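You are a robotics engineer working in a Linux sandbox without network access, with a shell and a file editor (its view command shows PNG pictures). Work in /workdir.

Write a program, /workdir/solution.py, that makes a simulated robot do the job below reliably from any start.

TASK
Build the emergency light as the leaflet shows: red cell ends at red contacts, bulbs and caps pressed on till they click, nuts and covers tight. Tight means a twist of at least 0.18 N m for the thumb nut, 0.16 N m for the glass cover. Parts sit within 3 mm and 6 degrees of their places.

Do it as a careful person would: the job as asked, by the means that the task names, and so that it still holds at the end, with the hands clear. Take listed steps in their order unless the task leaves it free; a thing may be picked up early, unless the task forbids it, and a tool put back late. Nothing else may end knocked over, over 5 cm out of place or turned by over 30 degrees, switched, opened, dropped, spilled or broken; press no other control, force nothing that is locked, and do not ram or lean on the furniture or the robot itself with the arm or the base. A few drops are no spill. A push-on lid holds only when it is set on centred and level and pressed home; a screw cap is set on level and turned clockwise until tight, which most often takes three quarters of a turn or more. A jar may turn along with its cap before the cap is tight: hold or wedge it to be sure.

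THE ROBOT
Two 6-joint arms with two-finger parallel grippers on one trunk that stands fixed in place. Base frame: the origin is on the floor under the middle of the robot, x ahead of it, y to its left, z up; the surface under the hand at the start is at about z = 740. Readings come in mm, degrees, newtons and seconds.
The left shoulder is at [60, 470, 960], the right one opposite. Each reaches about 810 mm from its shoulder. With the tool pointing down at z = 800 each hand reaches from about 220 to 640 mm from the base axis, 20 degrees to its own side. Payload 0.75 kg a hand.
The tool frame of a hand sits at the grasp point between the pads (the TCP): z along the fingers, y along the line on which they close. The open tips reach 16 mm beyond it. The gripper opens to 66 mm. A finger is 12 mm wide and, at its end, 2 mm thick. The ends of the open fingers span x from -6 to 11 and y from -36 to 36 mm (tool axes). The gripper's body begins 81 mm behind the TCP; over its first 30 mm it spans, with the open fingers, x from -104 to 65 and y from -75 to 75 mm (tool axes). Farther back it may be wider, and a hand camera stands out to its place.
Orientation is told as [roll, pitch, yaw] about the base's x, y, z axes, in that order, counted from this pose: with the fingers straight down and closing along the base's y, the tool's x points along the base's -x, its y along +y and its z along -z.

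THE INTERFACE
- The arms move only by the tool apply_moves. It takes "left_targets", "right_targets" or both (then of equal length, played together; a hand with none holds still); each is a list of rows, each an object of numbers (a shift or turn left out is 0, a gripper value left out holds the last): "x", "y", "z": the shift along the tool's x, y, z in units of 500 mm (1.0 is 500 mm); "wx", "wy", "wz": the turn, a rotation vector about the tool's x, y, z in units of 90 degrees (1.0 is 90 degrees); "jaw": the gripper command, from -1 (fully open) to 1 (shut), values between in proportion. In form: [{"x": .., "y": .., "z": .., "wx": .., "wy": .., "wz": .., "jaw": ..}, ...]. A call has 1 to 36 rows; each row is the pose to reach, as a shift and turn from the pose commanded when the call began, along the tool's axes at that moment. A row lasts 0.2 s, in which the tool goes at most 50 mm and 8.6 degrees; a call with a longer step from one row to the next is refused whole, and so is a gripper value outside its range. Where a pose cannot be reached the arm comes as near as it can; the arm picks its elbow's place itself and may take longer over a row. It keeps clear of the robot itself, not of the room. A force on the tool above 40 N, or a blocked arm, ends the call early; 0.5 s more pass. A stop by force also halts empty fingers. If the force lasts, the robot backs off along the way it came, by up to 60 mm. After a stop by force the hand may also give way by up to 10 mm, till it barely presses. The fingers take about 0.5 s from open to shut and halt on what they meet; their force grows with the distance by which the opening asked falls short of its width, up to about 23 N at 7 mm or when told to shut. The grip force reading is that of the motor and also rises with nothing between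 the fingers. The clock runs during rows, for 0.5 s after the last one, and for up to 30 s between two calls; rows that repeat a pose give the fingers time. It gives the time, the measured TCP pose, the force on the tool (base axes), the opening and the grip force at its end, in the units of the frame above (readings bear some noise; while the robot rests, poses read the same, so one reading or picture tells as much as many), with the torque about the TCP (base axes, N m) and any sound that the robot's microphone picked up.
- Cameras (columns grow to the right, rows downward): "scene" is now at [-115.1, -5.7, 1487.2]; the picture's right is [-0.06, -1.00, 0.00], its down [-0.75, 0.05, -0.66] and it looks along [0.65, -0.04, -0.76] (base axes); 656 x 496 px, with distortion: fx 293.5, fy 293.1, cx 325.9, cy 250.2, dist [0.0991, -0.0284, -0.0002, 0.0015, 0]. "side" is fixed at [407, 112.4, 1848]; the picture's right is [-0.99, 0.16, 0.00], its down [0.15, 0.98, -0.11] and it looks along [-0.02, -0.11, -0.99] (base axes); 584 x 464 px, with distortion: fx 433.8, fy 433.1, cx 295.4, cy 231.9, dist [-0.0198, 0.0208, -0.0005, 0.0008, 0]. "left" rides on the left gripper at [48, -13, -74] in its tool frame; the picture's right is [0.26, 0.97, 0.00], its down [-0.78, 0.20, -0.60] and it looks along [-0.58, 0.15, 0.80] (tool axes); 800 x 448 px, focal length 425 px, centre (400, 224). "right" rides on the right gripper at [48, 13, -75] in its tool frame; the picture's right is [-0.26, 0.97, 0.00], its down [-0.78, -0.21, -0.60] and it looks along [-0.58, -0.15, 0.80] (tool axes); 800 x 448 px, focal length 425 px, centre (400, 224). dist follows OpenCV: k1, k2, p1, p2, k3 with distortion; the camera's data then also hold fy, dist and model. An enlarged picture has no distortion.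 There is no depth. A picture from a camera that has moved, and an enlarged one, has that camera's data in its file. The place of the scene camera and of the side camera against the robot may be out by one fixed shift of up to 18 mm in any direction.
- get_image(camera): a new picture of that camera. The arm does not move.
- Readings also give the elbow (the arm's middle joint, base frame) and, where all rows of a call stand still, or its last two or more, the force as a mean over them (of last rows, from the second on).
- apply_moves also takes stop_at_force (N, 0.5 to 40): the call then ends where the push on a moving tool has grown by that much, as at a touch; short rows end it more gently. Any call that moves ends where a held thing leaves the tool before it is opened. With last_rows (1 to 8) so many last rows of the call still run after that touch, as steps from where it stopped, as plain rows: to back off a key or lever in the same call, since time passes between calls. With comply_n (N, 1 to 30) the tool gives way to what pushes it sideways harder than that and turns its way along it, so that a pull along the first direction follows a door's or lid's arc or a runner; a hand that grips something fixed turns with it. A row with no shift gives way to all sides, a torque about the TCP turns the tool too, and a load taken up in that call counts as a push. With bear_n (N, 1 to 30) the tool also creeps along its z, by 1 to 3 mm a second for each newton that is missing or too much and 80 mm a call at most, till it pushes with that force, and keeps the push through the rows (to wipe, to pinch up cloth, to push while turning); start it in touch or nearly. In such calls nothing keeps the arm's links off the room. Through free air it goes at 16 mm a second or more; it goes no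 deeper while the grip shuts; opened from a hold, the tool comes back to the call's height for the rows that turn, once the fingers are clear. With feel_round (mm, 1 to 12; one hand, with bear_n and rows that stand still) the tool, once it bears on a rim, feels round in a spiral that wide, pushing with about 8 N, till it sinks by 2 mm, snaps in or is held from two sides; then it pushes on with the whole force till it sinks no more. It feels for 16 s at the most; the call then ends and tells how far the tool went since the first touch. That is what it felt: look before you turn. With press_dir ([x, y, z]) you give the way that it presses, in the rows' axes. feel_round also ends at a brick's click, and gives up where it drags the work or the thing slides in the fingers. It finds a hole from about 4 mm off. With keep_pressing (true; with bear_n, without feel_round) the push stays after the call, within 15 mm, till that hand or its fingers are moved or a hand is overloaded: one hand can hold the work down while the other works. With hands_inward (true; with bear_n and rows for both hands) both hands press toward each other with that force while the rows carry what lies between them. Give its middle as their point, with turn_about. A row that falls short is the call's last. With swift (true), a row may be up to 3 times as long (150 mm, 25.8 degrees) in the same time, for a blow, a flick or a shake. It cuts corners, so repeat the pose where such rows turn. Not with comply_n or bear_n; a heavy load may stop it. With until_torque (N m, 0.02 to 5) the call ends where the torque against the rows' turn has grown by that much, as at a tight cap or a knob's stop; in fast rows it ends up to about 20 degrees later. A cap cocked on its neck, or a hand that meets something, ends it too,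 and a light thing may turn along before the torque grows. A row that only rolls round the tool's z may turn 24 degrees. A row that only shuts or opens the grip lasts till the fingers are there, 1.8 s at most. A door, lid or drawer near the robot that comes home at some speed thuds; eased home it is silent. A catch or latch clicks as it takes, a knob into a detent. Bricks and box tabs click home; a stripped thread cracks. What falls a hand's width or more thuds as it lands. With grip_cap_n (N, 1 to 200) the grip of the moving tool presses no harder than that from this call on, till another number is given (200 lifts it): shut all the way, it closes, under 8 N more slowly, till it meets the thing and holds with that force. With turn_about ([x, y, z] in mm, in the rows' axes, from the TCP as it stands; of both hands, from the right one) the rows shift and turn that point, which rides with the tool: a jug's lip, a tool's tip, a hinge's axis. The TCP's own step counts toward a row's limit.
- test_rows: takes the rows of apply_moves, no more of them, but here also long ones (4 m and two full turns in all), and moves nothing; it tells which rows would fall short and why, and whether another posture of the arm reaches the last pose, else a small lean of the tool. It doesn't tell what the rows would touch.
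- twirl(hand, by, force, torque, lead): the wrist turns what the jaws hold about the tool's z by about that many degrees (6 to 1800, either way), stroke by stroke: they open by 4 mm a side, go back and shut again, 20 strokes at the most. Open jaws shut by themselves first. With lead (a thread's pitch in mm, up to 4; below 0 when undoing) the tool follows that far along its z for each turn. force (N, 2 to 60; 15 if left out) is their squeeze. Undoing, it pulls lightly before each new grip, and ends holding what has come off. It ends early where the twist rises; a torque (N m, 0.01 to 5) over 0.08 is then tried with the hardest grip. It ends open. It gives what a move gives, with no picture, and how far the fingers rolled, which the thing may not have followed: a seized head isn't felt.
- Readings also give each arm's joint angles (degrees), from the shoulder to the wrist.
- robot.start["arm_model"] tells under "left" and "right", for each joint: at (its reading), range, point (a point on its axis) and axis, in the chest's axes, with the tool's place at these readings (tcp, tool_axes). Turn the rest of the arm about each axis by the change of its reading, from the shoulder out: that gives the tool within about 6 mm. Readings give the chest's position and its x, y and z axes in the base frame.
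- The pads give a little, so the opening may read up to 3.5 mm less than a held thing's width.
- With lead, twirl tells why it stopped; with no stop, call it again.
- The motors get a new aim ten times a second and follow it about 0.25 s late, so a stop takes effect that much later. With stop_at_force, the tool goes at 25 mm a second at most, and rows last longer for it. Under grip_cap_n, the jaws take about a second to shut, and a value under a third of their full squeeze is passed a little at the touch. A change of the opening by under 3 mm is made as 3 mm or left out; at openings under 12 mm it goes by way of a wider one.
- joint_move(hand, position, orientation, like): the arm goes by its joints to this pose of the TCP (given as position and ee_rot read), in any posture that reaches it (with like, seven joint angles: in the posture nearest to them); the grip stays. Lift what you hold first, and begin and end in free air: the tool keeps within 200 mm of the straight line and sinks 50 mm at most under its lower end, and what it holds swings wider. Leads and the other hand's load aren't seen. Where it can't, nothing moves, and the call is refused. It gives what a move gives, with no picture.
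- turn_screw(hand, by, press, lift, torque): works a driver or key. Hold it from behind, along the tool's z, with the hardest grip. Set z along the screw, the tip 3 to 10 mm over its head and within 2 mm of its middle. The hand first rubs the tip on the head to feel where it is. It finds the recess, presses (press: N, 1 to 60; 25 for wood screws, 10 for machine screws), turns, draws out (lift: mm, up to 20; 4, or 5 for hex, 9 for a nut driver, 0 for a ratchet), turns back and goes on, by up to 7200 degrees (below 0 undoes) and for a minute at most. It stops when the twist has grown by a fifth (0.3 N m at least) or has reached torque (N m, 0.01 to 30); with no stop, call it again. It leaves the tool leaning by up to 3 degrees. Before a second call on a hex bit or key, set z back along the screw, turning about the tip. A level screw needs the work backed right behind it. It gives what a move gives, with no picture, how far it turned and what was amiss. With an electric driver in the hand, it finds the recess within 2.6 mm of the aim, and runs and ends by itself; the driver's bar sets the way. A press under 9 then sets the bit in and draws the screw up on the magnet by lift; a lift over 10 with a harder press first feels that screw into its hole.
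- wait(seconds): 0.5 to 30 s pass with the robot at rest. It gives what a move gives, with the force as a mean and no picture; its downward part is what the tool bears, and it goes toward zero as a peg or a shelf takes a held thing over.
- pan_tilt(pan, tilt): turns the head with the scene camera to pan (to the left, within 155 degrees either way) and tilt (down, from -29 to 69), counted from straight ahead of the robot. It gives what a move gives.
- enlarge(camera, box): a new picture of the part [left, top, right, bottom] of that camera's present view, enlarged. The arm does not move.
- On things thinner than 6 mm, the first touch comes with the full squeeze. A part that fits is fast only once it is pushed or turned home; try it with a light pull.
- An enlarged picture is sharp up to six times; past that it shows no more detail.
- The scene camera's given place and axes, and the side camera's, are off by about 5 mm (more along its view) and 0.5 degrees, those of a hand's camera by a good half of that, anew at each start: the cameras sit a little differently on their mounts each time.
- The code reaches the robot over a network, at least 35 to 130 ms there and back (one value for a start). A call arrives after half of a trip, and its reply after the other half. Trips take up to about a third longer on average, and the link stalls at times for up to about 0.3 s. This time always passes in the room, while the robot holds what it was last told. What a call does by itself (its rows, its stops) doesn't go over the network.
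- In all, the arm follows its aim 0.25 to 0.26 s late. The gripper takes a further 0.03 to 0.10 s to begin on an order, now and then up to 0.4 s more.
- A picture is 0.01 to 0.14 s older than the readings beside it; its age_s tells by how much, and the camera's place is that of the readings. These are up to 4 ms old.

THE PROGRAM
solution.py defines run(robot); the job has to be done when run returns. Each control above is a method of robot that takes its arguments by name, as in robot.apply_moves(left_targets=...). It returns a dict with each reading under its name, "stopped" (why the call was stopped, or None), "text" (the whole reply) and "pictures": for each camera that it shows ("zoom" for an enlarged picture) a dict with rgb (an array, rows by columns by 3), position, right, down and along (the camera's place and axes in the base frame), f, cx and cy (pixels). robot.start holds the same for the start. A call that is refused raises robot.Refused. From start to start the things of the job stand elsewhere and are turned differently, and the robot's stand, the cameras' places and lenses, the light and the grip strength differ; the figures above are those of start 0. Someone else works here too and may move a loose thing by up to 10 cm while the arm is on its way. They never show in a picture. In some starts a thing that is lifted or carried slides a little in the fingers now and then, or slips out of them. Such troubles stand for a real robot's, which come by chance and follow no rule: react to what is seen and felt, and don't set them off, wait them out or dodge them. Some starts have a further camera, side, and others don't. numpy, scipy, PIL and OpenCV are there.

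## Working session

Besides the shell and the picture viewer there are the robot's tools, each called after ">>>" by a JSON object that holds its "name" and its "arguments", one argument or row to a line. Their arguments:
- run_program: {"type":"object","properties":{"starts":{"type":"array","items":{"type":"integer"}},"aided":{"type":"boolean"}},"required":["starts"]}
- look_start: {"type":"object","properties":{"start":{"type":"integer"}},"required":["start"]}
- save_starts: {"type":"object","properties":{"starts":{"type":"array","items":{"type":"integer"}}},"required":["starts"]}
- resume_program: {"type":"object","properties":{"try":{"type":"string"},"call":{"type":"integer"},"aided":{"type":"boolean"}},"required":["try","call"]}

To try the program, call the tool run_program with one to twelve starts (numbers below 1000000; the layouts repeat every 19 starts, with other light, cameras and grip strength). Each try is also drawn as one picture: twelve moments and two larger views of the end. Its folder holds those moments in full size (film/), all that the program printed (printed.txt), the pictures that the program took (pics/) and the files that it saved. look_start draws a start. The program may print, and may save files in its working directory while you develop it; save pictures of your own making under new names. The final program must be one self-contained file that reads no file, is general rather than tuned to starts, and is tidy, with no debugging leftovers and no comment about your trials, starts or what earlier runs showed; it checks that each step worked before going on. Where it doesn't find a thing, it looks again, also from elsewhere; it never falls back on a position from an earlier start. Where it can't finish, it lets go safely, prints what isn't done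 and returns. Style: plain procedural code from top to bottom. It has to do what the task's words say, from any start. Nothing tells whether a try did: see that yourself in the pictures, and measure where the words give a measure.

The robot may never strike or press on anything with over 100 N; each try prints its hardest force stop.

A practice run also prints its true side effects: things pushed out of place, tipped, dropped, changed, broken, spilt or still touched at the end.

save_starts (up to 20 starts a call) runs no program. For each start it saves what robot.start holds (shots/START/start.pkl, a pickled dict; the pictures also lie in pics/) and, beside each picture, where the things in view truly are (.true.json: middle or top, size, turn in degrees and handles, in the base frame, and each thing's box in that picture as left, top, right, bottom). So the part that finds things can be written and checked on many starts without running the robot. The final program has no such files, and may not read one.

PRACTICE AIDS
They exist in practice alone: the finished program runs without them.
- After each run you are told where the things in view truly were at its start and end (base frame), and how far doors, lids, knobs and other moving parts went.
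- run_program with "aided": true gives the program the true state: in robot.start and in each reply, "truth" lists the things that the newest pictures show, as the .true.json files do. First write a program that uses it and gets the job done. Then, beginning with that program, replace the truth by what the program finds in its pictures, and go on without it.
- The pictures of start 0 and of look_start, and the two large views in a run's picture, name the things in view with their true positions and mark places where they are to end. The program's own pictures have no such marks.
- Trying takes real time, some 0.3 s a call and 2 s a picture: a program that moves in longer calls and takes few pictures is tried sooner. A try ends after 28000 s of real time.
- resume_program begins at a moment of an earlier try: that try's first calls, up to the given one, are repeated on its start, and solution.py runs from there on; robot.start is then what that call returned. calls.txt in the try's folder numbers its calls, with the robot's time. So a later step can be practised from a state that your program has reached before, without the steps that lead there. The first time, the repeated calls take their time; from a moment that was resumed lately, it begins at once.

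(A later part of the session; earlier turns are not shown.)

>>> {"name": "run_program", "arguments": {
  "starts": [63,67,71,72,73,74,75,76,77,78,79,81]
}}

```text
start 63: the program ran to its end; ended at 1583 s after 971 calls; force stops 0; side effects: none; picture: runs/050_start63/film.png
truly, at the start (base frame, mm): emergency light housing middle [516.0, 120.0, 770.0], turned -89.0 degrees; battery cell middle [560.0, 437.0, 754.0], turned -9.0 degrees; battery cell middle [741.0, 378.0, 749.0], turned -79.0 degrees; battery cell middle [547.0, 354.0, 754.0], turned -9.0 degrees; battery cell middle [631.0, 295.0, 749.0], turned 100.0 degrees; charger module middle [423.0, 375.0, 754.0], turned 21.0 degrees; mains terminal middle [301.0, 533.0, 749.0], turned -155.0 degrees; surge module middle [552.0, 573.0, 752.0], turned -119.0 degrees; front plate middle [334.0, 134.0, 765.0], turned -86.0 degrees; spot reflector middle [545.0, -233.0, 757.0], turned 93.0 degrees; spot reflector middle [438.0, -292.0, 757.0], turned 148.0 degrees; thumb nut middle [479.0, 325.0, 752.0], turned -108.0 degrees; spot bulb middle [350.0, -53.0, 753.0], turned 176.0 degrees; glass cover middle [599.0, -128.0, 760.0], turned -175.0 degrees; thumb nut middle [365.0, 387.0, 752.0], turned -111.0 degrees; spot bulb middle [466.0, -135.0, 753.0], turned 14.0 degrees
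truly, at the end (base frame, mm): emergency light housing middle [456.0, 189.0, 770.0], turned -100.0 degrees; battery cell middle [472.0, 274.0, 761.0], turned -10.0 degrees; battery cell middle [454.0, 176.0, 761.0], turned 170.0 degrees; battery cell middle [460.0, 209.0, 761.0], turned -10.0 degrees; battery cell middle [466.0, 241.0, 761.0], turned 170.0 degrees; charger module middle [448.0, 144.0, 766.0], turned 80.0 degrees; mains terminal middle [416.0, 112.0, 761.0], turned -100.0 degrees; front plate middle [456.0, 189.0, 797.0], turned -101.0 degrees; spot reflector middle [468.0, 249.0, 805.0], turned 164.0 degrees; spot reflector middle [445.0, 128.0, 805.0], turned -16.0 degrees; thumb nut middle [433.0, 61.0, 800.0], turned -176.0 degrees; spot bulb middle [467.0, 250.0, 801.0], turned -135.0 degrees; glass cover middle [445.0, 128.0, 808.0], turned 44.0 degrees; thumb nut middle [479.0, 317.0, 800.0], turned -156.0 degrees; spot bulb middle [445.0, 128.0, 801.0], turned 49.0 degrees; glass cover middle [467.0, 250.0, 808.0], turned -164.0 degrees
The emergency light is built.

start 67: the program ran to its end; ended at 1471 s after 904 calls; force stops 2, the hardest at 40 N; side effects: none; picture: runs/050_start67/film.png
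truly, at the start (base frame, mm): emergency light housing middle [522.0, 56.0, 770.0], turned 92.0 degrees; battery cell middle [472.0, 385.0, 754.0], turned 5.0 degrees; battery cell middle [572.0, 405.0, 749.0], turned 161.0 degrees; battery cell middle [574.0, 306.0, 749.0], turned -64.0 degrees; battery cell middle [484.0, 260.0, 754.0], turned 5.0 degrees; charger module middle [514.0, 526.0, 754.0], turned 157.0 degrees; mains terminal middle [430.0, 471.0, 749.0], turned 161.0 degrees; surge module middle [375.0, 200.0, 752.0], turned -157.0 degrees; front plate middle [296.0, 14.0, 765.0], turned -84.0 degrees; spot reflector middle [276.0, -324.0, 757.0], turned 118.0 degrees; spot reflector middle [512.0, -306.0, 757.0], turned -91.0 degrees; thumb nut middle [320.0, 255.0, 752.0], turned -105.0 degrees; spot bulb middle [507.0, -133.0, 753.0], turned -122.0 degrees; glass cover middle [575.0, -138.0, 760.0], turned -174.0 degrees; thumb nut middle [380.0, 369.0, 752.0], turned 160.0 degrees; spot bulb middle [420.0, -258.0, 753.0], turned 2.0 degrees
truly, at the end (base frame, mm): emergency light housing middle [412.0, 157.0, 770.0], turned 77.0 degrees; battery cell middle [401.0, 105.0, 761.0], turned -13.0 degrees; battery cell middle [408.0, 137.0, 761.0], turned 167.0 degrees; battery cell middle [415.0, 170.0, 761.0], turned -13.0 degrees; battery cell middle [393.0, 73.0, 761.0], turned 167.0 degrees; charger module middle [422.0, 202.0, 766.0], turned 77.0 degrees; mains terminal middle [456.0, 232.0, 761.0], turned 77.0 degrees; front plate middle [412.0, 159.0, 797.0], turned 77.0 degrees; spot reflector middle [425.0, 219.0, 805.0], turned -157.0 degrees; spot reflector middle [399.0, 98.0, 805.0], turned -152.0 degrees; thumb nut middle [383.0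, 31.0, 800.0], turned -133.0 degrees; spot bulb middle [399.0, 98.0, 801.0], turned -105.0 degrees; glass cover middle [399.0, 98.0, 808.0], turned 63.0 degrees; thumb nut middle [440.0, 284.0, 800.0], turned 132.0 degrees; spot bulb middle [426.0, 219.0, 801.0], turned 35.0 degrees; glass cover middle [426.0, 219.0, 808.0], turned -37.0 degrees
Trying again: the cell does not go into its place.
Trying again: the mains terminal is not where it was.
The emergency light is built.

start 71: the program ran to its end; ended at 1352 s after 810 calls; force stops 0; side effects: none; picture: runs/050_start71/film.png
truly, at the start (base frame, mm): emergency light housing middle [537.0, 112.0, 770.0], turned -93.0 degrees; battery cell middle [669.0, 478.0, 749.0], turned -65.0 degrees; battery cell middle [534.0, 383.0, 754.0], turned 6.0 degrees; battery cell middle [538.0, 342.0, 754.0], turned 6.0 degrees; battery cell middle [416.0, 329.0, 749.0], turned -24.0 degrees; charger module middle [505.0, 526.0, 754.0], turned 145.0 degrees; mains terminal middle [616.0, 332.0, 749.0], turned 49.0 degrees; surge module middle [351.0, 403.0, 752.0], turned -132.0 degrees; front plate middle [340.0, 124.0, 765.0], turned -91.0 degrees; spot reflector middle [361.0, -288.0, 757.0], turned 166.0 degrees; spot reflector middle [449.0, -271.0, 757.0], turned -7.0 degrees; thumb nut middle [426.0, 409.0, 752.0], turned -107.0 degrees; spot bulb middle [507.0, -125.0, 753.0], turned -54.0 degrees; glass cover middle [609.0, -112.0, 760.0], turned -49.0 degrees; thumb nut middle [332.0, 345.0, 752.0], turned -114.0 degrees; spot bulb middle [556.0, -186.0, 753.0], turned -84.0 degrees
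truly, at the end (base frame, mm): emergency light housing middle [443.0, 179.0, 770.0], turned -99.0 degrees; battery cell middle [451.0, 231.0, 761.0], turned 171.0 degrees; battery cell middle [456.0, 264.0, 761.0], turned -9.0 degrees; battery cell middle [441.0, 166.0, 761.0], turned 171.0 degrees; battery cell middle [446.0, 198.0, 761.0], turned -9.0 degrees; charger module middle [436.0, 134.0, 766.0], turned 81.0 degrees; mains terminal middle [405.0, 102.0, 761.0], turned 81.0 degrees; surge module middle [458.0, 93.0, 764.0], turned 81.0 degrees; front plate middle [443.0, 181.0, 797.0], turned -99.0 degrees; spot reflector middle [434.0, 119.0, 805.0], turned 7.0 degrees; spot reflector middle [452.0, 243.0, 805.0], turned 63.0 degrees; thumb nut middle [423.0, 51.0, 800.0], turned -1.0 degrees; spot bulb middle [452.0, 242.0, 801.0], turned 11.0 degrees; glass cover middle [452.0, 242.0, 808.0], turned 179.0 degrees; thumb nut middle [462.0, 308.0, 800.0], turned -179.0 degrees; spot bulb middle [433.0, 119.0, 801.0], turned -32.0 degrees
Trying again: something has slipped out of the left hand.
The emergency light is built.

start 72: the program ran to its end; ended at 1397 s after 871 calls; force stops 0; side effects: none; picture: runs/050_start72/film.png
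truly, at the start (base frame, mm): emergency light housing middle [510.0, 126.0, 770.0], turned -93.0 degrees; battery cell middle [423.0, 473.0, 749.0], turned 174.0 degrees; battery cell middle [623.0, 454.0, 754.0], turned -2.0 degrees; battery cell middle [622.0, 412.0, 754.0], turned -2.0 degrees; battery cell middle [558.0, 339.0, 749.0], turned -91.0 degrees; charger module middle [591.0, 588.0, 754.0], turned -18.0 degrees; mains terminal middle [393.0, 381.0, 749.0], turned 112.0 degrees; surge module middle [380.0, 566.0, 752.0], turned 165.0 degrees; front plate middle [352.0, 154.0, 765.0], turned -93.0 degrees; spot reflector middle [500.0, -168.0, 757.0], turned 120.0 degrees; spot reflector middle [389.0, -195.0, 757.0], turned 69.0 degrees; thumb nut middle [314.0, 375.0, 752.0], turned -105.0 degrees; spot bulb middle [328.0, -40.0, 753.0], turned -69.0 degrees; glass cover middle [452.0, -84.0, 760.0], turned -102.0 degrees; thumb nut middle [348.0, 445.0, 752.0], turned 120.0 degrees; spot bulb middle [375.0, -114.0, 753.0], turned -53.0 degrees
truly, at the end (base frame, mm): emergency light housing middle [497.0, 228.0, 770.0], turned -108.0 degrees; battery cell middle [514.0, 278.0, 761.0], turned 162.0 degrees; battery cell middle [524.0, 310.0, 761.0], turned -18.0 degrees; battery cell middle [494.0, 215.0, 761.0], turned 162.0 degrees; battery cell middle [504.0, 246.0, 761.0], turned -18.0 degrees; charger module middle [483.0, 184.0, 766.0], turned -108.0 degrees; mains terminal middle [447.0, 156.0, 761.0], turned 72.0 degrees; surge module middle [499.0, 140.0, 764.0], turned 72.0 degrees; front plate middle [498.0, 227.0, 797.0], turned -107.0 degrees; spot reflector middle [479.0, 168.0, 805.0], turned -174.0 degrees; spot reflector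 middle [517.0, 286.0, 805.0], turned 127.0 degrees; thumb nut middle [458.0, 104.0, 800.0], turned 101.0 degrees; spot bulb middle [517.0, 286.0, 801.0], turned -34.0 degrees; glass cover middle [517.0, 286.0, 808.0], turned 142.0 degrees; thumb nut middle [537.0, 352.0, 800.0], turned 88.0 degrees; spot bulb middle [479.0, 168.0, 801.0], turned -25.0 degrees
Trying again: the thumb nut is not where it was.
Trying again: the thumb nut has turned in the fingers.
Trying again: the thumb nut has turned in the fingers.
The emergency light is built.

start 73: the program ran to its end; ended at 1306 s after 784 calls; force stops 0; side effects: none; picture: runs/050_start73/film.png
truly, at the start (base frame, mm): emergency light housing middle [475.0, 100.0, 770.0], turned -90.0 degrees; battery cell middle [408.0, 541.0, 749.0], turned 180.0 degrees; battery cell middle [511.0, 396.0, 754.0], turned -27.0 degrees; battery cell middle [492.0, 359.0, 754.0], turned -27.0 degrees; battery cell middle [363.0, 339.0, 749.0], turned 164.0 degrees; charger module middle [377.0, 270.0, 754.0], turned 98.0 degrees; mains terminal middle [358.0, 486.0, 749.0], turned 59.0 degrees; surge module middle [584.0, 161.0, 752.0], turned -137.0 degrees; front plate middle [304.0, 91.0, 765.0], turned -89.0 degrees; spot reflector middle [263.0, -171.0, 757.0], turned -19.0 degrees; spot reflector middle [582.0, -118.0, 757.0], turned 104.0 degrees; thumb nut middle [247.0, 296.0, 752.0], turned -92.0 degrees; spot bulb middle [405.0, -119.0, 753.0], turned 11.0 degrees; glass cover middle [476.0, -176.0, 760.0], turned 22.0 degrees; thumb nut middle [264.0, 366.0, 752.0], turned -65.0 degrees; spot bulb middle [340.0, -99.0, 753.0], turned -158.0 degrees
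truly, at the end (base frame, mm): emergency light housing middle [410.0, 157.0, 770.0], turned -96.0 degrees; battery cell middle [416.0, 210.0, 761.0], turned 174.0 degrees; battery cell middle [413.0, 177.0, 761.0], turned -6.0 degrees; battery cell middle [419.0, 243.0, 761.0], turned -6.0 degrees; battery cell middle [409.0, 144.0, 761.0], turned 174.0 degrees; charger module middle [405.0, 111.0, 766.0], turned 84.0 degrees; mains terminal middle [375.0, 78.0, 761.0], turned -96.0 degrees; surge module middle [429.0, 72.0, 764.0], turned -96.0 degrees; front plate middle [410.0, 159.0, 797.0], turned -96.0 degrees; spot reflector middle [417.0, 221.0, 805.0], turned -70.0 degrees; spot reflector middle [404.0, 97.0, 805.0], turned 132.0 degrees; thumb nut middle [424.0, 287.0, 800.0], turned -100.0 degrees; spot bulb middle [403.0, 97.0, 801.0], turned 50.0 degrees; glass cover middle [403.0, 97.0, 808.0], turned 110.0 degrees; thumb nut middle [396.0, 28.0, 800.0], turned -132.0 degrees; spot bulb middle [417.0, 220.0, 801.0], turned -134.0 degrees
The emergency light is built.

start 74: the program ran to its end; ended at 1392 s after 853 calls; force stops 0; side effects: none; picture: runs/050_start74/film.png
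truly, at the start (base frame, mm): emergency light housing middle [456.0, 77.0, 770.0], turned -92.0 degrees; battery cell middle [368.0, 457.0, 749.0], turned 26.0 degrees; battery cell middle [475.0, 382.0, 754.0], turned 3.0 degrees; battery cell middle [477.0, 340.0, 754.0], turned 3.0 degrees; battery cell middle [625.0, 192.0, 749.0], turned 94.0 degrees; charger module middle [413.0, 360.0, 754.0], turned 8.0 degrees; mains terminal middle [615.0, 463.0, 749.0], turned -147.0 degrees; surge module middle [361.0, 578.0, 752.0], turned 0.0 degrees; front plate middle [298.0, 156.0, 765.0], turned -90.0 degrees; spot reflector middle [473.0, -167.0, 757.0], turned -88.0 degrees; spot reflector middle [398.0, -181.0, 757.0], turned 1.0 degrees; thumb nut middle [315.0, 342.0, 752.0], turned 154.0 degrees; spot bulb middle [354.0, -47.0, 753.0], turned -75.0 degrees; glass cover middle [575.0, -15.0, 760.0], turned -59.0 degrees; thumb nut middle [256.0, 435.0, 752.0], turned 161.0 degrees; spot bulb middle [593.0, -126.0, 753.0], turned 9.0 degrees
truly, at the end (base frame, mm): emergency light housing middle [429.0, 98.0, 770.0], turned -100.0 degrees; battery cell middle [444.0, 182.0, 761.0], turned -10.0 degrees; battery cell middle [433.0, 118.0, 761.0], turned -10.0 degrees; battery cell middle [426.0, 85.0, 761.0], turned 170.0 degrees; battery cell middle [439.0, 149.0, 761.0], turned 170.0 degrees; charger module middle [421.0, 53.0, 766.0], turned 80.0 degrees; mains terminal middle [389.0, 20.0, 761.0], turned -100.0 degrees; surge module middle [442.0, 12.0, 764.0], turned 80.0 degrees; front plate middle [428.0, 98.0, 797.0], turned -100.0 degrees; spot reflector middle [418.0, 38.0, 805.0], turned -72.0 degrees; spot reflector middle [439.0, 159.0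, 805.0], turned 29.0 degrees; thumb nut middle [451.0, 226.0, 800.0], turned 130.0 degrees; spot bulb middle [418.0, 37.0, 801.0], turned -55.0 degrees; glass cover middle [418.0, 37.0, 808.0], turned -166.0 degrees; thumb nut middle [407.0, -30.0, 800.0], turned 76.0 degrees; spot bulb middle [439.0, 159.0, 801.0], turned 58.0 degrees
The emergency light is built.

start 75: the program ran to its end; ended at 1239 s after 715 calls; force stops 0; side effects: none; picture: runs/050_start75/film.png
truly, at the start (base frame, mm): emergency light housing middle [416.0, 54.0, 770.0], turned -90.0 degrees; battery cell middle [545.0, 459.0, 749.0], turned 68.0 degrees; battery cell middle [362.0, 373.0, 754.0], turned 7.0 degrees; battery cell middle [367.0, 331.0, 754.0], turned 7.0 degrees; battery cell middle [500.0, 269.0, 749.0], turned -3.0 degrees; charger module middle [418.0, 572.0, 754.0], turned -123.0 degrees; mains terminal middle [255.0, 505.0, 749.0], turned -12.0 degrees; surge module middle [572.0, 292.0, 752.0], turned -92.0 degrees; front plate middle [244.0, 114.0, 765.0], turned -87.0 degrees; spot reflector middle [531.0, 127.0, 757.0], turned -38.0 degrees; spot reflector middle [444.0, -236.0, 757.0], turned 27.0 degrees; thumb nut middle [296.0, 298.0, 752.0], turned -19.0 degrees; spot bulb middle [340.0, -135.0, 753.0], turned -73.0 degrees; glass cover middle [477.0, -156.0, 760.0], turned 109.0 degrees; thumb nut middle [220.0, 381.0, 752.0], turned -62.0 degrees; spot bulb middle [396.0, -159.0, 753.0], turned 90.0 degrees
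truly, at the end (base frame, mm): emergency light housing middle [385.0, 78.0, 770.0], turned -97.0 degrees; battery cell middle [391.0, 131.0, 761.0], turned 174.0 degrees; battery cell middle [395.0, 163.0, 761.0], turned -7.0 degrees; battery cell middle [383.0, 65.0, 761.0], turned 173.0 degrees; battery cell middle [388.0, 98.0, 761.0], turned -7.0 degrees; charger module middle [380.0, 32.0, 766.0], turned -97.0 degrees; mains terminal middle [350.0, -2.0, 761.0], turned 83.0 degrees; surge module middle [403.0, -7.0, 764.0], turned -97.0 degrees; front plate middle [385.0, 77.0, 797.0], turned -96.0 degrees; spot reflector middle [378.0, 16.0, 805.0], turned -59.0 degrees; spot reflector middle [392.0, 139.0, 805.0], turned -114.0 degrees; thumb nut middle [400.0, 207.0, 800.0], turned -33.0 degrees; spot bulb middle [378.0, 15.0, 801.0], turned -66.0 degrees; glass cover middle [378.0, 15.0, 808.0], turned 147.0 degrees; thumb nut middle [370.0, -51.0, 800.0], turned 131.0 degrees; spot bulb middle [392.0, 139.0, 801.0], turned 129.0 degrees
The emergency light is built.

start 76: the program ran to its end; ended at 1404 s after 826 calls; force stops 0; side effects: none; picture: runs/050_start76/film.png
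truly, at the start (base frame, mm): emergency light housing middle [493.0, -6.0, 770.0], turned -102.0 degrees; battery cell middle [331.0, 426.0, 749.0], turned 174.0 degrees; battery cell middle [500.0, 296.0, 754.0], turned 0.0 degrees; battery cell middle [500.0, 254.0, 754.0], turned 0.0 degrees; battery cell middle [341.0, 189.0, 749.0], turned -2.0 degrees; charger module middle [246.0, 323.0, 754.0], turned -158.0 degrees; mains terminal middle [286.0, 251.0, 749.0], turned -81.0 degrees; surge module middle [566.0, 391.0, 752.0], turned 28.0 degrees; front plate middle [280.0, -9.0, 765.0], turned -88.0 degrees; spot reflector middle [345.0, -327.0, 757.0], turned -176.0 degrees; spot reflector middle [535.0, -324.0, 757.0], turned 98.0 degrees; thumb nut middle [269.0, 176.0, 752.0], turned 88.0 degrees; spot bulb middle [363.0, -193.0, 753.0], turned -20.0 degrees; glass cover middle [487.0, -219.0, 760.0], turned -73.0 degrees; thumb nut middle [325.0, 338.0, 752.0], turned 99.0 degrees; spot bulb middle [269.0, -227.0, 753.0], turned -85.0 degrees
truly, at the end (base frame, mm): emergency light housing middle [425.0, 148.0, 770.0], turned -115.0 degrees; battery cell middle [447.0, 195.0, 761.0], turned 155.0 degrees; battery cell middle [462.0, 225.0, 761.0], turned -25.0 degrees; battery cell middle [434.0, 165.0, 761.0], turned -25.0 degrees; battery cell middle [420.0, 135.0, 761.0], turned 155.0 degrees; charger module middle [406.0, 105.0, 766.0], turned -115.0 degrees; mains terminal middle [367.0, 83.0, 761.0], turned -115.0 degrees; surge module middle [416.0, 60.0, 764.0], turned 65.0 degrees; front plate middle [425.0, 148.0, 797.0], turned -115.0 degrees; spot reflector middle [451.0, 205.0, 805.0], turned -80.0 degrees; spot reflector middle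 [399.0, 92.0, 805.0], turned 123.0 degrees; thumb nut middle [480.0, 266.0, 800.0], turned 108.0 degrees; spot bulb middle [451.0, 204.0, 801.0], turned 60.0 degrees; glass cover middle [451.0, 204.0, 808.0], turned -148.0 degrees; thumb nut middle [371.0, 30.0, 800.0], turned 45.0 degrees; spot bulb middle [399.0, 92.0, 801.0], turned 101.0 degrees
Trying again: something has slipped out of the left hand.
Trying again: the cell is not where it was.
The emergency light is built.

start 77: the program ran to its end; ended at 1375 s after 772 calls; force stops 0; side effects: none; picture: runs/050_start77/film.png
truly, at the start (base frame, mm): emergency light housing middle [478.0, 46.0, 770.0], turned -89.0 degrees; battery cell middle [683.0, 334.0, 749.0], turned -18.0 degrees; battery cell middle [564.0, 333.0, 749.0], turned -71.0 degrees; battery cell middle [483.0, 309.0, 754.0], turned 3.0 degrees; battery cell middle [607.0, 246.0, 749.0], turned -139.0 degrees; charger module middle [409.0, 254.0, 754.0], turned -24.0 degrees; mains terminal middle [330.0, 414.0, 749.0], turned -162.0 degrees; surge module middle [344.0, 474.0, 752.0], turned -78.0 degrees; front plate middle [285.0, 72.0, 765.0], turned -97.0 degrees; spot reflector middle [277.0, -319.0, 757.0], turned 168.0 degrees; spot reflector middle [494.0, -348.0, 757.0], turned -72.0 degrees; thumb nut middle [321.0, 267.0, 752.0], turned -153.0 degrees; spot bulb middle [386.0, -156.0, 753.0], turned -83.0 degrees; glass cover middle [496.0, -169.0, 760.0], turned -69.0 degrees; thumb nut middle [238.0, 348.0, 752.0], turned -166.0 degrees; spot bulb middle [422.0, -253.0, 753.0], turned -129.0 degrees
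truly, at the end (base frame, mm): emergency light housing middle [420.0, 75.0, 770.0], turned -91.0 degrees; battery cell middle [420.0, 61.0, 761.0], turned 180.0 degrees; battery cell middle [420.0, 94.0, 761.0], turned 0.0 degrees; battery cell middle [421.0, 160.0, 761.0], turned -1.0 degrees; battery cell middle [421.0, 127.0, 761.0], turned 179.0 degrees; charger module middle [420.0, 28.0, 766.0], turned -91.0 degrees; mains terminal middle [393.0, -9.0, 761.0], turned 89.0 degrees; surge module middle [447.0, -9.0, 764.0], turned -91.0 degrees; front plate middle [419.0, 73.0, 797.0], turned -91.0 degrees; spot reflector middle [420.0, 135.0, 805.0], turned -12.0 degrees; spot reflector middle [419.0, 11.0, 805.0], turned -43.0 degrees; thumb nut middle [421.0, 205.0, 800.0], turned 177.0 degrees; spot bulb middle [420.0, 135.0, 801.0], turned -115.0 degrees; glass cover middle [420.0, 135.0, 808.0], turned -94.0 degrees; thumb nut middle [418.0, -55.0, 800.0], turned 28.0 degrees; spot bulb middle [419.0, 11.0, 801.0], turned -99.0 degrees
The emergency light is built.

start 78: the program ran to its end; ended at 1244 s after 727 calls; force stops 0; side effects: none; picture: runs/050_start78/film.png
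truly, at the start (base frame, mm): emergency light housing middle [456.0, 18.0, 770.0], turned -95.0 degrees; battery cell middle [540.0, 309.0, 749.0], turned -148.0 degrees; battery cell middle [449.0, 356.0, 754.0], turned -1.0 degrees; battery cell middle [448.0, 314.0, 754.0], turned -1.0 degrees; battery cell middle [558.0, 212.0, 749.0], turned 94.0 degrees; charger module middle [365.0, 413.0, 754.0], turned 173.0 degrees; mains terminal middle [350.0, 253.0, 749.0], turned 118.0 degrees; surge module middle [321.0, 354.0, 752.0], turned -98.0 degrees; front plate middle [245.0, 28.0, 765.0], turned -98.0 degrees; spot reflector middle [575.0, -169.0, 757.0], turned -129.0 degrees; spot reflector middle [281.0, -370.0, 757.0], turned 80.0 degrees; thumb nut middle [279.0, 228.0, 752.0], turned 68.0 degrees; spot bulb middle [388.0, -167.0, 753.0], turned -30.0 degrees; glass cover middle [402.0, -250.0, 760.0], turned 73.0 degrees; thumb nut middle [241.0, 357.0, 752.0], turned 114.0 degrees; spot bulb middle [286.0, -186.0, 753.0], turned -89.0 degrees
truly, at the end (base frame, mm): emergency light housing middle [387.0, 84.0, 770.0], turned -99.0 degrees; battery cell middle [395.0, 136.0, 761.0], turned 170.0 degrees; battery cell middle [391.0, 103.0, 761.0], turned -10.0 degrees; battery cell middle [401.0, 168.0, 761.0], turned -9.0 degrees; battery cell middle [385.0, 71.0, 761.0], turned 170.0 degrees; charger module middle [380.0, 38.0, 766.0], turned -100.0 degrees; mains terminal middle [348.0, 6.0, 761.0], turned 80.0 degrees; surge module middle [402.0, -3.0, 764.0], turned 80.0 degrees; front plate middle [387.0, 84.0, 797.0], turned -99.0 degrees; spot reflector middle [378.0, 24.0, 805.0], turned -108.0 degrees; spot reflector middle [398.0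, 146.0, 805.0], turned -124.0 degrees; thumb nut middle [409.0, 212.0, 800.0], turned 55.0 degrees; spot bulb middle [397.0, 145.0, 801.0], turned -69.0 degrees; glass cover middle [377.0, 23.0, 808.0], turned 13.0 degrees; thumb nut middle [366.0, -45.0, 800.0], turned 116.0 degrees; spot bulb middle [377.0, 23.0, 801.0], turned -83.0 degrees
Trying again: the mains terminal is not where it was.
The emergency light is built.

start 79: the program ran to its end; ended at 1230 s after 599 calls; force stops 0; side effects: none; picture: runs/050_start79/film.png
truly, at the start (base frame, mm): emergency light housing middle [425.0, -50.0, 770.0], turned -90.0 degrees; battery cell middle [366.0, 320.0, 749.0], turned -97.0 degrees; battery cell middle [218.0, 149.0, 749.0], turned 12.0 degrees; battery cell middle [465.0, 244.0, 754.0], turned 2.0 degrees; battery cell middle [467.0, 202.0, 754.0], turned 2.0 degrees; charger module middle [541.0, -23.0, 754.0], turned 92.0 degrees; mains terminal middle [523.0, 19.0, 749.0], turned -78.0 degrees; surge module middle [538.0, 221.0, 752.0], turned 27.0 degrees; front plate middle [273.0, -37.0, 765.0], turned -95.0 degrees; spot reflector middle [556.0, -118.0, 757.0], turned -171.0 degrees; spot reflector middle [318.0, -410.0, 757.0], turned 74.0 degrees; thumb nut middle [321.0, 152.0, 752.0], turned 75.0 degrees; spot bulb middle [369.0, -235.0, 753.0], turned -12.0 degrees; glass cover middle [529.0, -292.0, 760.0], turned -25.0 degrees; thumb nut middle [260.0, 206.0, 752.0], turned 104.0 degrees; spot bulb middle [444.0, -268.0, 753.0], turned -88.0 degrees
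truly, at the end (base frame, mm): emergency light housing middle [386.0, 7.0, 770.0], turned -101.0 degrees; battery cell middle [396.0, 59.0, 761.0], turned 169.0 degrees; battery cell middle [385.0, -6.0, 761.0], turned 169.0 degrees; battery cell middle [390.0, 27.0, 761.0], turned -11.0 degrees; battery cell middle [403.0, 91.0, 761.0], turned -11.0 degrees; charger module middle [378.0, -38.0, 766.0], turned 79.0 degrees; mains terminal middle [345.0, -70.0, 761.0], turned 79.0 degrees; surge module middle [398.0, -80.0, 764.0], turned 79.0 degrees; front plate middle [387.0, 6.0, 797.0], turned -101.0 degrees; spot reflector middle [556.0, -118.0, 757.0], turned -171.0 degrees; spot reflector middle [318.0, -410.0, 757.0], turned 74.0 degrees; thumb nut middle [411.0, 134.0, 800.0], turned 45.0 degrees; spot bulb middle [369.0, -235.0, 753.0], turned -12.0 degrees; glass cover middle [529.0, -292.0, 760.0], turned -25.0 degrees; thumb nut middle [362.0, -121.0, 800.0], turned 52.0 degrees; spot bulb middle [444.0, -268.0, 753.0], turned -88.0 degrees
Trying again: the fingers do not get round the charger module.
Trying again: the thumb nut has turned in the fingers.
Trying again: the thumb nut has turned in the fingers.
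Trying again: the hands find no way to bring a green cap to its place.
Trying again: the hands find no way to bring a green cap to its place.
Trying again: the hands find no way to bring a green cap to its place.
Trying again: the hands find no way to bring a green cap to its place.
Trying again: the hands find no way to bring a green cap to its place.
Trying again: the hands find no way to bring a green cap to its place.
Trying again: the hands find no way to bring a green cap to its place.
Stopped: the hands find no way to bring a green cap to its place. Not done: green cap, red cap, bulb, reflector, glass cover.

start 81: the program ran to its end; ended at 1427 s after 733 calls; force stops 1, the hardest at 43 N; side effects: none; picture: runs/050_start81/film.png
truly, at the start (base frame, mm): emergency light housing middle [416.0, 4.0, 770.0], turned -90.0 degrees; battery cell middle [576.0, 342.0, 749.0], turned 63.0 degrees; battery cell middle [463.0, 289.0, 754.0], turned 9.0 degrees; battery cell middle [470.0, 248.0, 754.0], turned 9.0 degrees; battery cell middle [539.0, 232.0, 749.0], turned -73.0 degrees; charger module middle [324.0, 207.0, 754.0], turned 161.0 degrees; mains terminal middle [386.0, 259.0, 749.0], turned -8.0 degrees; surge module middle [249.0, 299.0, 752.0], turned -29.0 degrees; front plate middle [234.0, -50.0, 765.0], turned -97.0 degrees; spot reflector middle [265.0, -336.0, 757.0], turned 53.0 degrees; spot reflector middle [493.0, -322.0, 757.0], turned -40.0 degrees; thumb nut middle [324.0, 276.0, 752.0], turned -89.0 degrees; spot bulb middle [357.0, -222.0, 753.0], turned 70.0 degrees; glass cover middle [569.0, -231.0, 760.0], turned -31.0 degrees; thumb nut middle [344.0, 355.0, 752.0], turned -160.0 degrees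; spot bulb middle [338.0, -297.0, 753.0], turned 144.0 degrees
truly, at the end (base frame, mm): emergency light housing middle [338.0, -27.0, 770.0], turned -81.0 degrees; battery cell middle [330.0, 26.0, 761.0], turned -171.0 degrees; battery cell middle [336.0, -7.0, 761.0], turned 9.0 degrees; battery cell middle [325.0, 58.0, 761.0], turned 9.0 degrees; battery cell middle [340.0, -39.0, 761.0], turned -171.0 degrees; charger module middle [346.0, -72.0, 766.0], turned 99.0 degrees; mains terminal middle [326.0, -113.0, 761.0], turned -81.0 degrees; surge module middle [379.0, -104.0, 764.0], turned -81.0 degrees; front plate middle [338.0, -26.0, 797.0], turned -81.0 degrees; spot reflector middle [265.0, -336.0, 757.0], turned 53.0 degrees; spot reflector middle [493.0, -322.0, 757.0], turned -40.0 degrees; thumb nut middle [317.0, 101.0, 800.0], turned -96.0 degrees; spot bulb middle [357.0, -222.0, 753.0], turned 70.0 degrees; glass cover middle [569.0, -231.0, 760.0], turned -31.0 degrees; thumb nut middle [359.0, -155.0, 800.0], turned 100.0 degrees; spot bulb middle [338.0, -297.0, 753.0], turned 144.0 degrees
Trying again: the thumb nut has turned in the fingers.
Trying again: something has slipped out of the right hand.
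Trying again: the green cap does not go into its place.
Trying again: the green cap is not where it was.
Trying again: the hands find no way to bring a green cap to its place.
Trying again: the hands find no way to bring a green cap to its place.
Trying again: the hands find no way to bring a green cap to its place.
Trying again: the hands find no way to bring a green cap to its place.
Stopped: the hands find no way to bring a green cap to its place. Not done: green cap, red cap, bulb, reflector, glass cover.
```

```bash
cd /workdir; grep "FAIL\|ROOM\|Error" /tmp/s0.txt | tail -20; tail -3 /tmp/s0.txt; pgrep -f t80.py; cat runs/050_start79/notes.txt | cut -c1-220 | tail -90
```

```text
108 049_start63 ok 138s using:S1 cell:2 cell:3 cell:5 cell:R23 cell:3 odule:4 minal:3 odule:1 plate:1 b nut:1 ROOM b nut:R1 plate:S1 plate:S1 ROOM b nut:R1 ROOM plate:S0 b nut:1 n cap:R8 n cap:2 d cap:5 bulb:2 bulb:R4 bulb:1 ector:R3 ector:0 ector:R3 ector:0 cover:R5 cover:0 cover:R10 cover:0
114 049_start69 ok 48s using:S0 cell:2 cell:2 cell:2 cell:3 odule:3 minal:3 odule:1 moved odule:1 plate:0 b nut:1 ROOM b nut:R2 plate:S0 b nut:1 n cap:5 d cap:7 bulb:4 bulb:R4 bulb:1 ector:7 ector:R3 ector:0 cover:R3 cover:0 cover:R3 cover:0
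120 037_start50 ok 65s using:S0 cell:2 cell:2 cell:2 cell:3 odule:3 minal:5 moved minal:2 odule:1 plate:0 b nut:1 ROOM b nut:R2 plate:S0 b nut:1 n cap:5 d cap:7 bulb:5 bulb:R5 bulb:2 ector:7 ector:R3 ector:0 cover:R4 cover:0 cover:R4 cover:0
140 049_start66 ok 31s using:S2 cell:3 cell:4 cell:4 cell:6 odule:R7 odule:2 minal:8 using:S2 odule:1 plate:1 b nut:1 ROOM plate:S2 b nut:R5 b nut:1 plate:S2 n cap:R8 n cap:3 d cap:R7 d cap:2 bulb:6 bulb:R4 bulb:1 ector:5 ector:R10 ector:0 cover:R4 cover:0 ROOM plate:S11 cover:R11 cover:1
166 049_start63 ok 24s using:S1 cell:2 cell:3 cell:5 cell:R23 cell:3 odule:3 minal:2 odule:1 plate:0 b nut:1 ROOM b nut:R1 plate:S0 b nut:2 n cap:R8 n cap:2 d cap:5 bulb:2 bulb:R4 bulb:1 ector:R3 ector:0 ector:R3 ector:0 cover:R5 cover:0 cover:R10 cover:0
172 049_start69 ok 28s using:S0 cell:2 cell:2 cell:2 cell:3 odule:3 minal:4 moved minal:2 odule:1 plate:0 b nut:1 ROOM b nut:R2 plate:S0 b nut:1 n cap:5 d cap:7 bulb:4 bulb:R4 bulb:1 ector:7 ector:R3 ector:0 cover:R4 cover:0 cover:R4 cover:0
224 049_start63 ok 28s using:S1 cell:2 cell:3 cell:5 cell:R23 cell:3 odule:3 minal:2 odule:1 plate:0 b nut:1 ROOM b nut:R1 plate:S0 b nut:1 n cap:R8 n cap:2 d cap:5 bulb:2 bulb:R4 bulb:1 ector:R3 ector:0 ector:R3 ector:0 cover:R5 cover:0 cover:R10 cover:0
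282 049_start63 ok 20s using:S1 cell:2 cell:3 cell:5 cell:R23 cell:2 odule:3 minal:2 odule:1 plate:1 b nut:1 ROOM b nut:R1 plate:S1 b nut:2 n cap:R8 n cap:2 d cap:5 bulb:2 bulb:R4 bulb:1 ector:R3 ector:0 ector:R3 ector:0 cover:R5 cover:0 cover:R10 cover:0
284 049_start65 ok 21s using:S1 cell:2 cell:3 cell:3 cell:6 odule:R10 odule:1 minal:R13 minal:2 odule:10 plate:5 b nut:1 b nut:R5 b nut:1 plate:S4 n cap:3 d cap:2 bulb:1 bulb:3 ector:0 ector:1 cover:0 cover:R6 cover:0
286 049_start67 ok 18s using:S1 cell:2 cell:3 cell:4 cell:8 odule:2 using:S0 minal:2 odule:1 moved odule:0 plate:1 plate:S1 b nut:1 b nut:1 n cap:R7 n cap:2 d cap:4 bulb:R5 bulb:1 bulb:R5 bulb:1 ector:6 ector:R4 ector:0 cover:R4 cover:0 cover:R8 cover:0
288 049_start69 ok 9s using:S0 cell:2 cell:2 cell:2 cell:3 odule:3 minal:2 odule:1 moved odule:1 plate:0 b nut:1 plate:S0 b nut:2 n cap:5 d cap:7 bulb:4 bulb:R4 bulb:1 ector:5 ector:8 cover:R3 cover:0 cover:R3 cover:0
12810
403 t723 in hand 0.87 [0.4 -0.6 0.3 -0.1 0.4 0.0] 25.00 4 0.00 0
407 t728 down [0.3 -0.7 -1.5 -0.1 -0.1 0.1]
410 t732 ===== thumb nut right  1.17 0.00 [300.3 -20.7] [397.9 -119.0] [45.1 37.0 83.7 2.8 57.0 3.8]
410 t732 route 3 22.06
413 t740 route 3 23.50
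417 t748 hover thumb nut 0.89 [0.1 -0.9 -0.1 0.0 0.0 -0.0]
420 t752 closed 25.00 25.60 [0.8 0.1 0.3 -0.1 -0.1 -0.0] 33.60
422 t753 in hand 0.86 [-0.1 0.1 0.3 0.1 0.6 -0.0] 25.00 4 0.00 0
422 t753 route 2 14.33
425 t756 work 0.77 [-1.5 -0.7 -0.2 0.0 0.1 -0.9]
428 t758 work 0.92 [-0.0 -0.0 0.1 -0.0 0.0 -0.0]
431 t762 in 0 [0.2 -0.7 13.7 -0.4 0.2 0.1] [3.9 3.2 10.8 0.7 -0.9 0.1] [1.4 -0.9 11.4]
434 t765 in hand 0.77 [2.7 0.0 -0.7 0.1 9.9 -0.0] 25.00 28 0.46 4
434 t765 TROUBLE the thumb nut has turned in the fingers
435 t768 route 3 20.60
441 t774 down [0.4 -0.3 -0.2 -0.0 -0.1 -0.0]
444 t778 route 3 20.43
450 t786 survey work 0.94
450 t786 survey ((glaver [488.0 -463.0] 0.96) (glaver [522.0 -293.0] 0.95) (bululb [362.0 -236.0] 0.94) (bululb [437.0 -269.0] 0.94) (thunut [301.0 -20.0] 0.90) (redcap [279.0 -300.0] 0.88) (reftor [311.0 -410.0] 0.81) (
450 t786 ===== thumb nut right  2.85 0.00 [301.3 -19.9] [394.4 -119.7] [45.3 36.6 84.5 3.0 56.8 -25.2]
450 t786 route 3 18.42
454 t796 hover thumb nut 0.92 [-0.1 -0.9 -0.2 0.0 0.0 0.0]
457 t799 closed 25.00 25.60 [-0.4 0.4 -0.3 -0.0 0.1 0.2] 33.60
459 t801 in hand 0.89 [-0.4 0.1 0.2 0.0 0.6 -0.0] 25.00 4 0.00 0
459 t801 route 3 22.58
463 t805 work 0.86 [-0.1 0.9 0.1 0.1 0.0 0.2]
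466 t807 in hand 0.81 [0.0 0.0 0.1 0.1 0.9 -0.0] 25.00 4 0.69 0
466 t807 work 0.90 [-0.3 0.0 -0.1 -0.0 0.0 0.0]
468 t810 in 0 [0.3 1.1 14.1 0.1 0.1 0.0] [1.6 2.7 11.4 0.7 -0.4 0.2] [-7.5 -6.7 12.3]
471 t813 in hand 0.80 [1.8 -0.1 -0.0 -0.1 8.6 0.0] 25.00 24 0.52 4
471 t813 TROUBLE the thumb nut has turned in the fingers
472 t816 route 3 20.66
478 t822 down [1.0 0.6 -0.2 0.0 -0.3 0.1]
481 t826 route 3 17.67
487 t834 survey work 0.94
487 t834 survey ((glaver [488.0 -464.0] 0.96) (glaver [522.0 -293.0] 0.96) (bululb [362.0 -236.0] 0.94) (bululb [437.0 -269.0] 0.94) (thunut [304.0 -16.0] 0.89) (redcap [279.0 -300.0] 0.88) (reftor [311.0 -410.0] 0.85) (
487 t834 ===== thumb nut right  3.19 0.00 [304.1 -15.9] [394.4 -118.8] [45.3 36.7 84.3 3.1 57.0 79.6]
487 t834 route 3 19.16
491 t844 hover thumb nut 0.85 [-0.1 -0.8 -0.2 0.0 -0.0 0.0]
494 t848 closed 24.30 25.60 [0.3 0.9 0.4 0.1 -0.3 0.3] 33.20
496 t849 in hand 0.87 [0.0 0.0 0.2 0.1 0.7 -0.0] 24.30 4 0.00 0
496 t849 route 3 21.29
500 t853 work 0.81 [-0.1 -0.8 -0.0 -0.1 -0.0 0.0]
503 t855 work 0.82 [0.2 -0.1 -0.2 0.0 -0.0 -0.2]
505 t858 in 0 [-0.9 -0.8 13.0 -0.1 0.0 -0.0] [-0.4 1.2 6.2 0.4 -0.2 0.1] [1.1 2.4 8.0]
507 t861 stroke 159.80 5.78 [0.3 1.7 6.3 1.2 -0.3] -0.02 False
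510 t866 work 0.71 [0.2 0.1 0.7 -0.1 -0.2 -0.6]
513 t875 stroke 159.51 4.89 [-0.7 -0.8 6.3 -0.4 0.9] 0.11 False
516 t880 work 0.77 [-1.1 -0.1 -0.1 0.0 0.0 -0.1]
519 t888 stroke 159.32 4.01 [-5.6 -1.4 2.7 -0.9 0.6] 0.10 False
522 t892 work 0.77 [-3.3 -1.2 -0.5 -0.0 -0.0 -1.1]
525 t902 stroke 159.04 3.12 [-4.2 -0.4 2.8 -0.5 0.8] 0.09 False
528 t907 work 0.77 [-2.1 -0.8 -0.1 -0.0 -0.0 -1.0]
531 t914 stroke 159.43 2.23 [-5.8 -0.4 2.4 -0.5 0.7] 0.07 False
534 t919 work 0.78 [-3.7 -0.7 0.0 -0.0 0.0 -1.1]
537 t928 stroke 160.01 1.35 [-6.0 -0.9 1.6 -0.7 0.6] 0.02 False
540 t932 work 0.75 [-2.3 -0.7 0.1 -0.0 -0.0 -1.8]
543 t944 stroke 50.23 0.77 [-3.9 0.4 1.1 0.1 1.5] 0.09 False
546 t948 work 0.76 [-2.2 -0.7 -0.0 0.0 0.0 -1.2]
549 t964 stroke 49.89 0.18 [-6.1 0.3 0.1 0.1 1.7] 0.05 False
552 t968 work 0.77 [-3.5 -0.8 0.2 -0.0 -0.0 -1.6]
555 t977 stroke -67.68 0 [-1.2 0.2 1.0 -0.5 1.2] -0.18 True
559 t981 work 0.90 [-0.7 -0.2 -0.2 0.1 -0.0 -0.5]
565 t987 twists [0.0 28.3] 24.30
568 t991 CHECKPOINT green
577 t1012 rounds (4.91 0.36) (4.94 0.38)
577 t1012 examined green cap [440.2 10.7 770.0] 0.38 [390.9 5.4 798.7] 63.92
577 t1012 TROUBLE the hands find no way to bring a green cap to its place
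581 t1048 survey work 0.93
581 t1048 survey ((grecap [391.0 5.0] 0.38) (glaver [488.0 -464.0] 0.96) (glaver [522.0 -293.0] 0.96) (bululb [362.0 -236.0] 0.94) (bululb [437.0 -269.0] 0.94) (redcap [279.0 -300.0] 0.88) (reftor [549.0 -117.0] 0.83) (r
581 t1048 TROUBLE the hands find no way to bring a green cap to its place
584 t1048 survey work 0.93
584 t1048 survey ((grecap [391.0 5.0] 0.38) (glaver [488.0 -464.0] 0.96) (glaver [522.0 -293.0] 0.96) (bululb [362.0 -236.0] 0.94) (bululb [437.0 -269.0] 0.94) (redcap [279.0 -300.0] 0.88) (reftor [549.0 -117.0] 0.87) (r
584 t1048 TROUBLE the hands find no way to bring a green cap to its place
587 t1048 survey work 0.93
587 t1048 survey ((grecap [391.0 5.0] 0.38) (glaver [522.0 -293.0] 0.97) (glaver [488.0 -464.0] 0.96) (bululb [362.0 -236.0] 0.94) (bululb [437.0 -269.0] 0.94) (redcap [279.0 -300.0] 0.88) (reftor [311.0 -410.0] 0.85) (r
587 t1048 TROUBLE the hands find no way to bring a green cap to its place
590 t1048 survey work 0.93
590 t1048 survey ((grecap [391.0 5.0] 0.38) (glaver [488.0 -464.0] 0.96) (glaver [522.0 -293.0] 0.96) (bululb [362.0 -236.0] 0.94) (bululb [437.0 -269.0] 0.94) (redcap [279.0 -300.0] 0.88) (reftor [549.0 -117.0] 0.86) (r
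590 t1048 TROUBLE the hands find no way to bring a green cap to its place
593 t1048 survey work 0.93
593 t1048 survey ((grecap [391.0 5.0] 0.38) (glaver [522.0 -293.0] 0.97) (glaver [488.0 -464.0] 0.96) (bululb [362.0 -236.0] 0.94) (bululb [437.0 -269.0] 0.94) (redcap [279.0 -300.0] 0.88) (reftor [311.0 -410.0] 0.88) (r
593 t1048 TROUBLE the hands find no way to bring a green cap to its place
596 t1048 survey work 0.93
596 t1048 survey ((grecap [391.0 5.0] 0.38) (glaver [488.0 -464.0] 0.96) (glaver [522.0 -293.0] 0.96) (bululb [362.0 -236.0] 0.94) (bululb [437.0 -269.0] 0.94) (redcap [279.0 -300.0] 0.88) (reftor [310.0 -410.0] 0.86) (r
596 t1048 TROUBLE the hands find no way to bring a green cap to its place
599 t1048 survey work 0.94
599 t1048 survey ((grecap [391.0 5.0] 0.38) (glaver [488.0 -464.0] 0.96) (glaver [522.0 -293.0] 0.95) (bululb [362.0 -236.0] 0.94) (bululb [437.0 -269.0] 0.94) (redcap [279.0 -300.0] 0.88) (reftor [549.0 -117.0] 0.87) (r
599 t1048 TROUBLE the hands find no way to bring a green cap to its place
599 t1048 END 2750.26 1300.68
```

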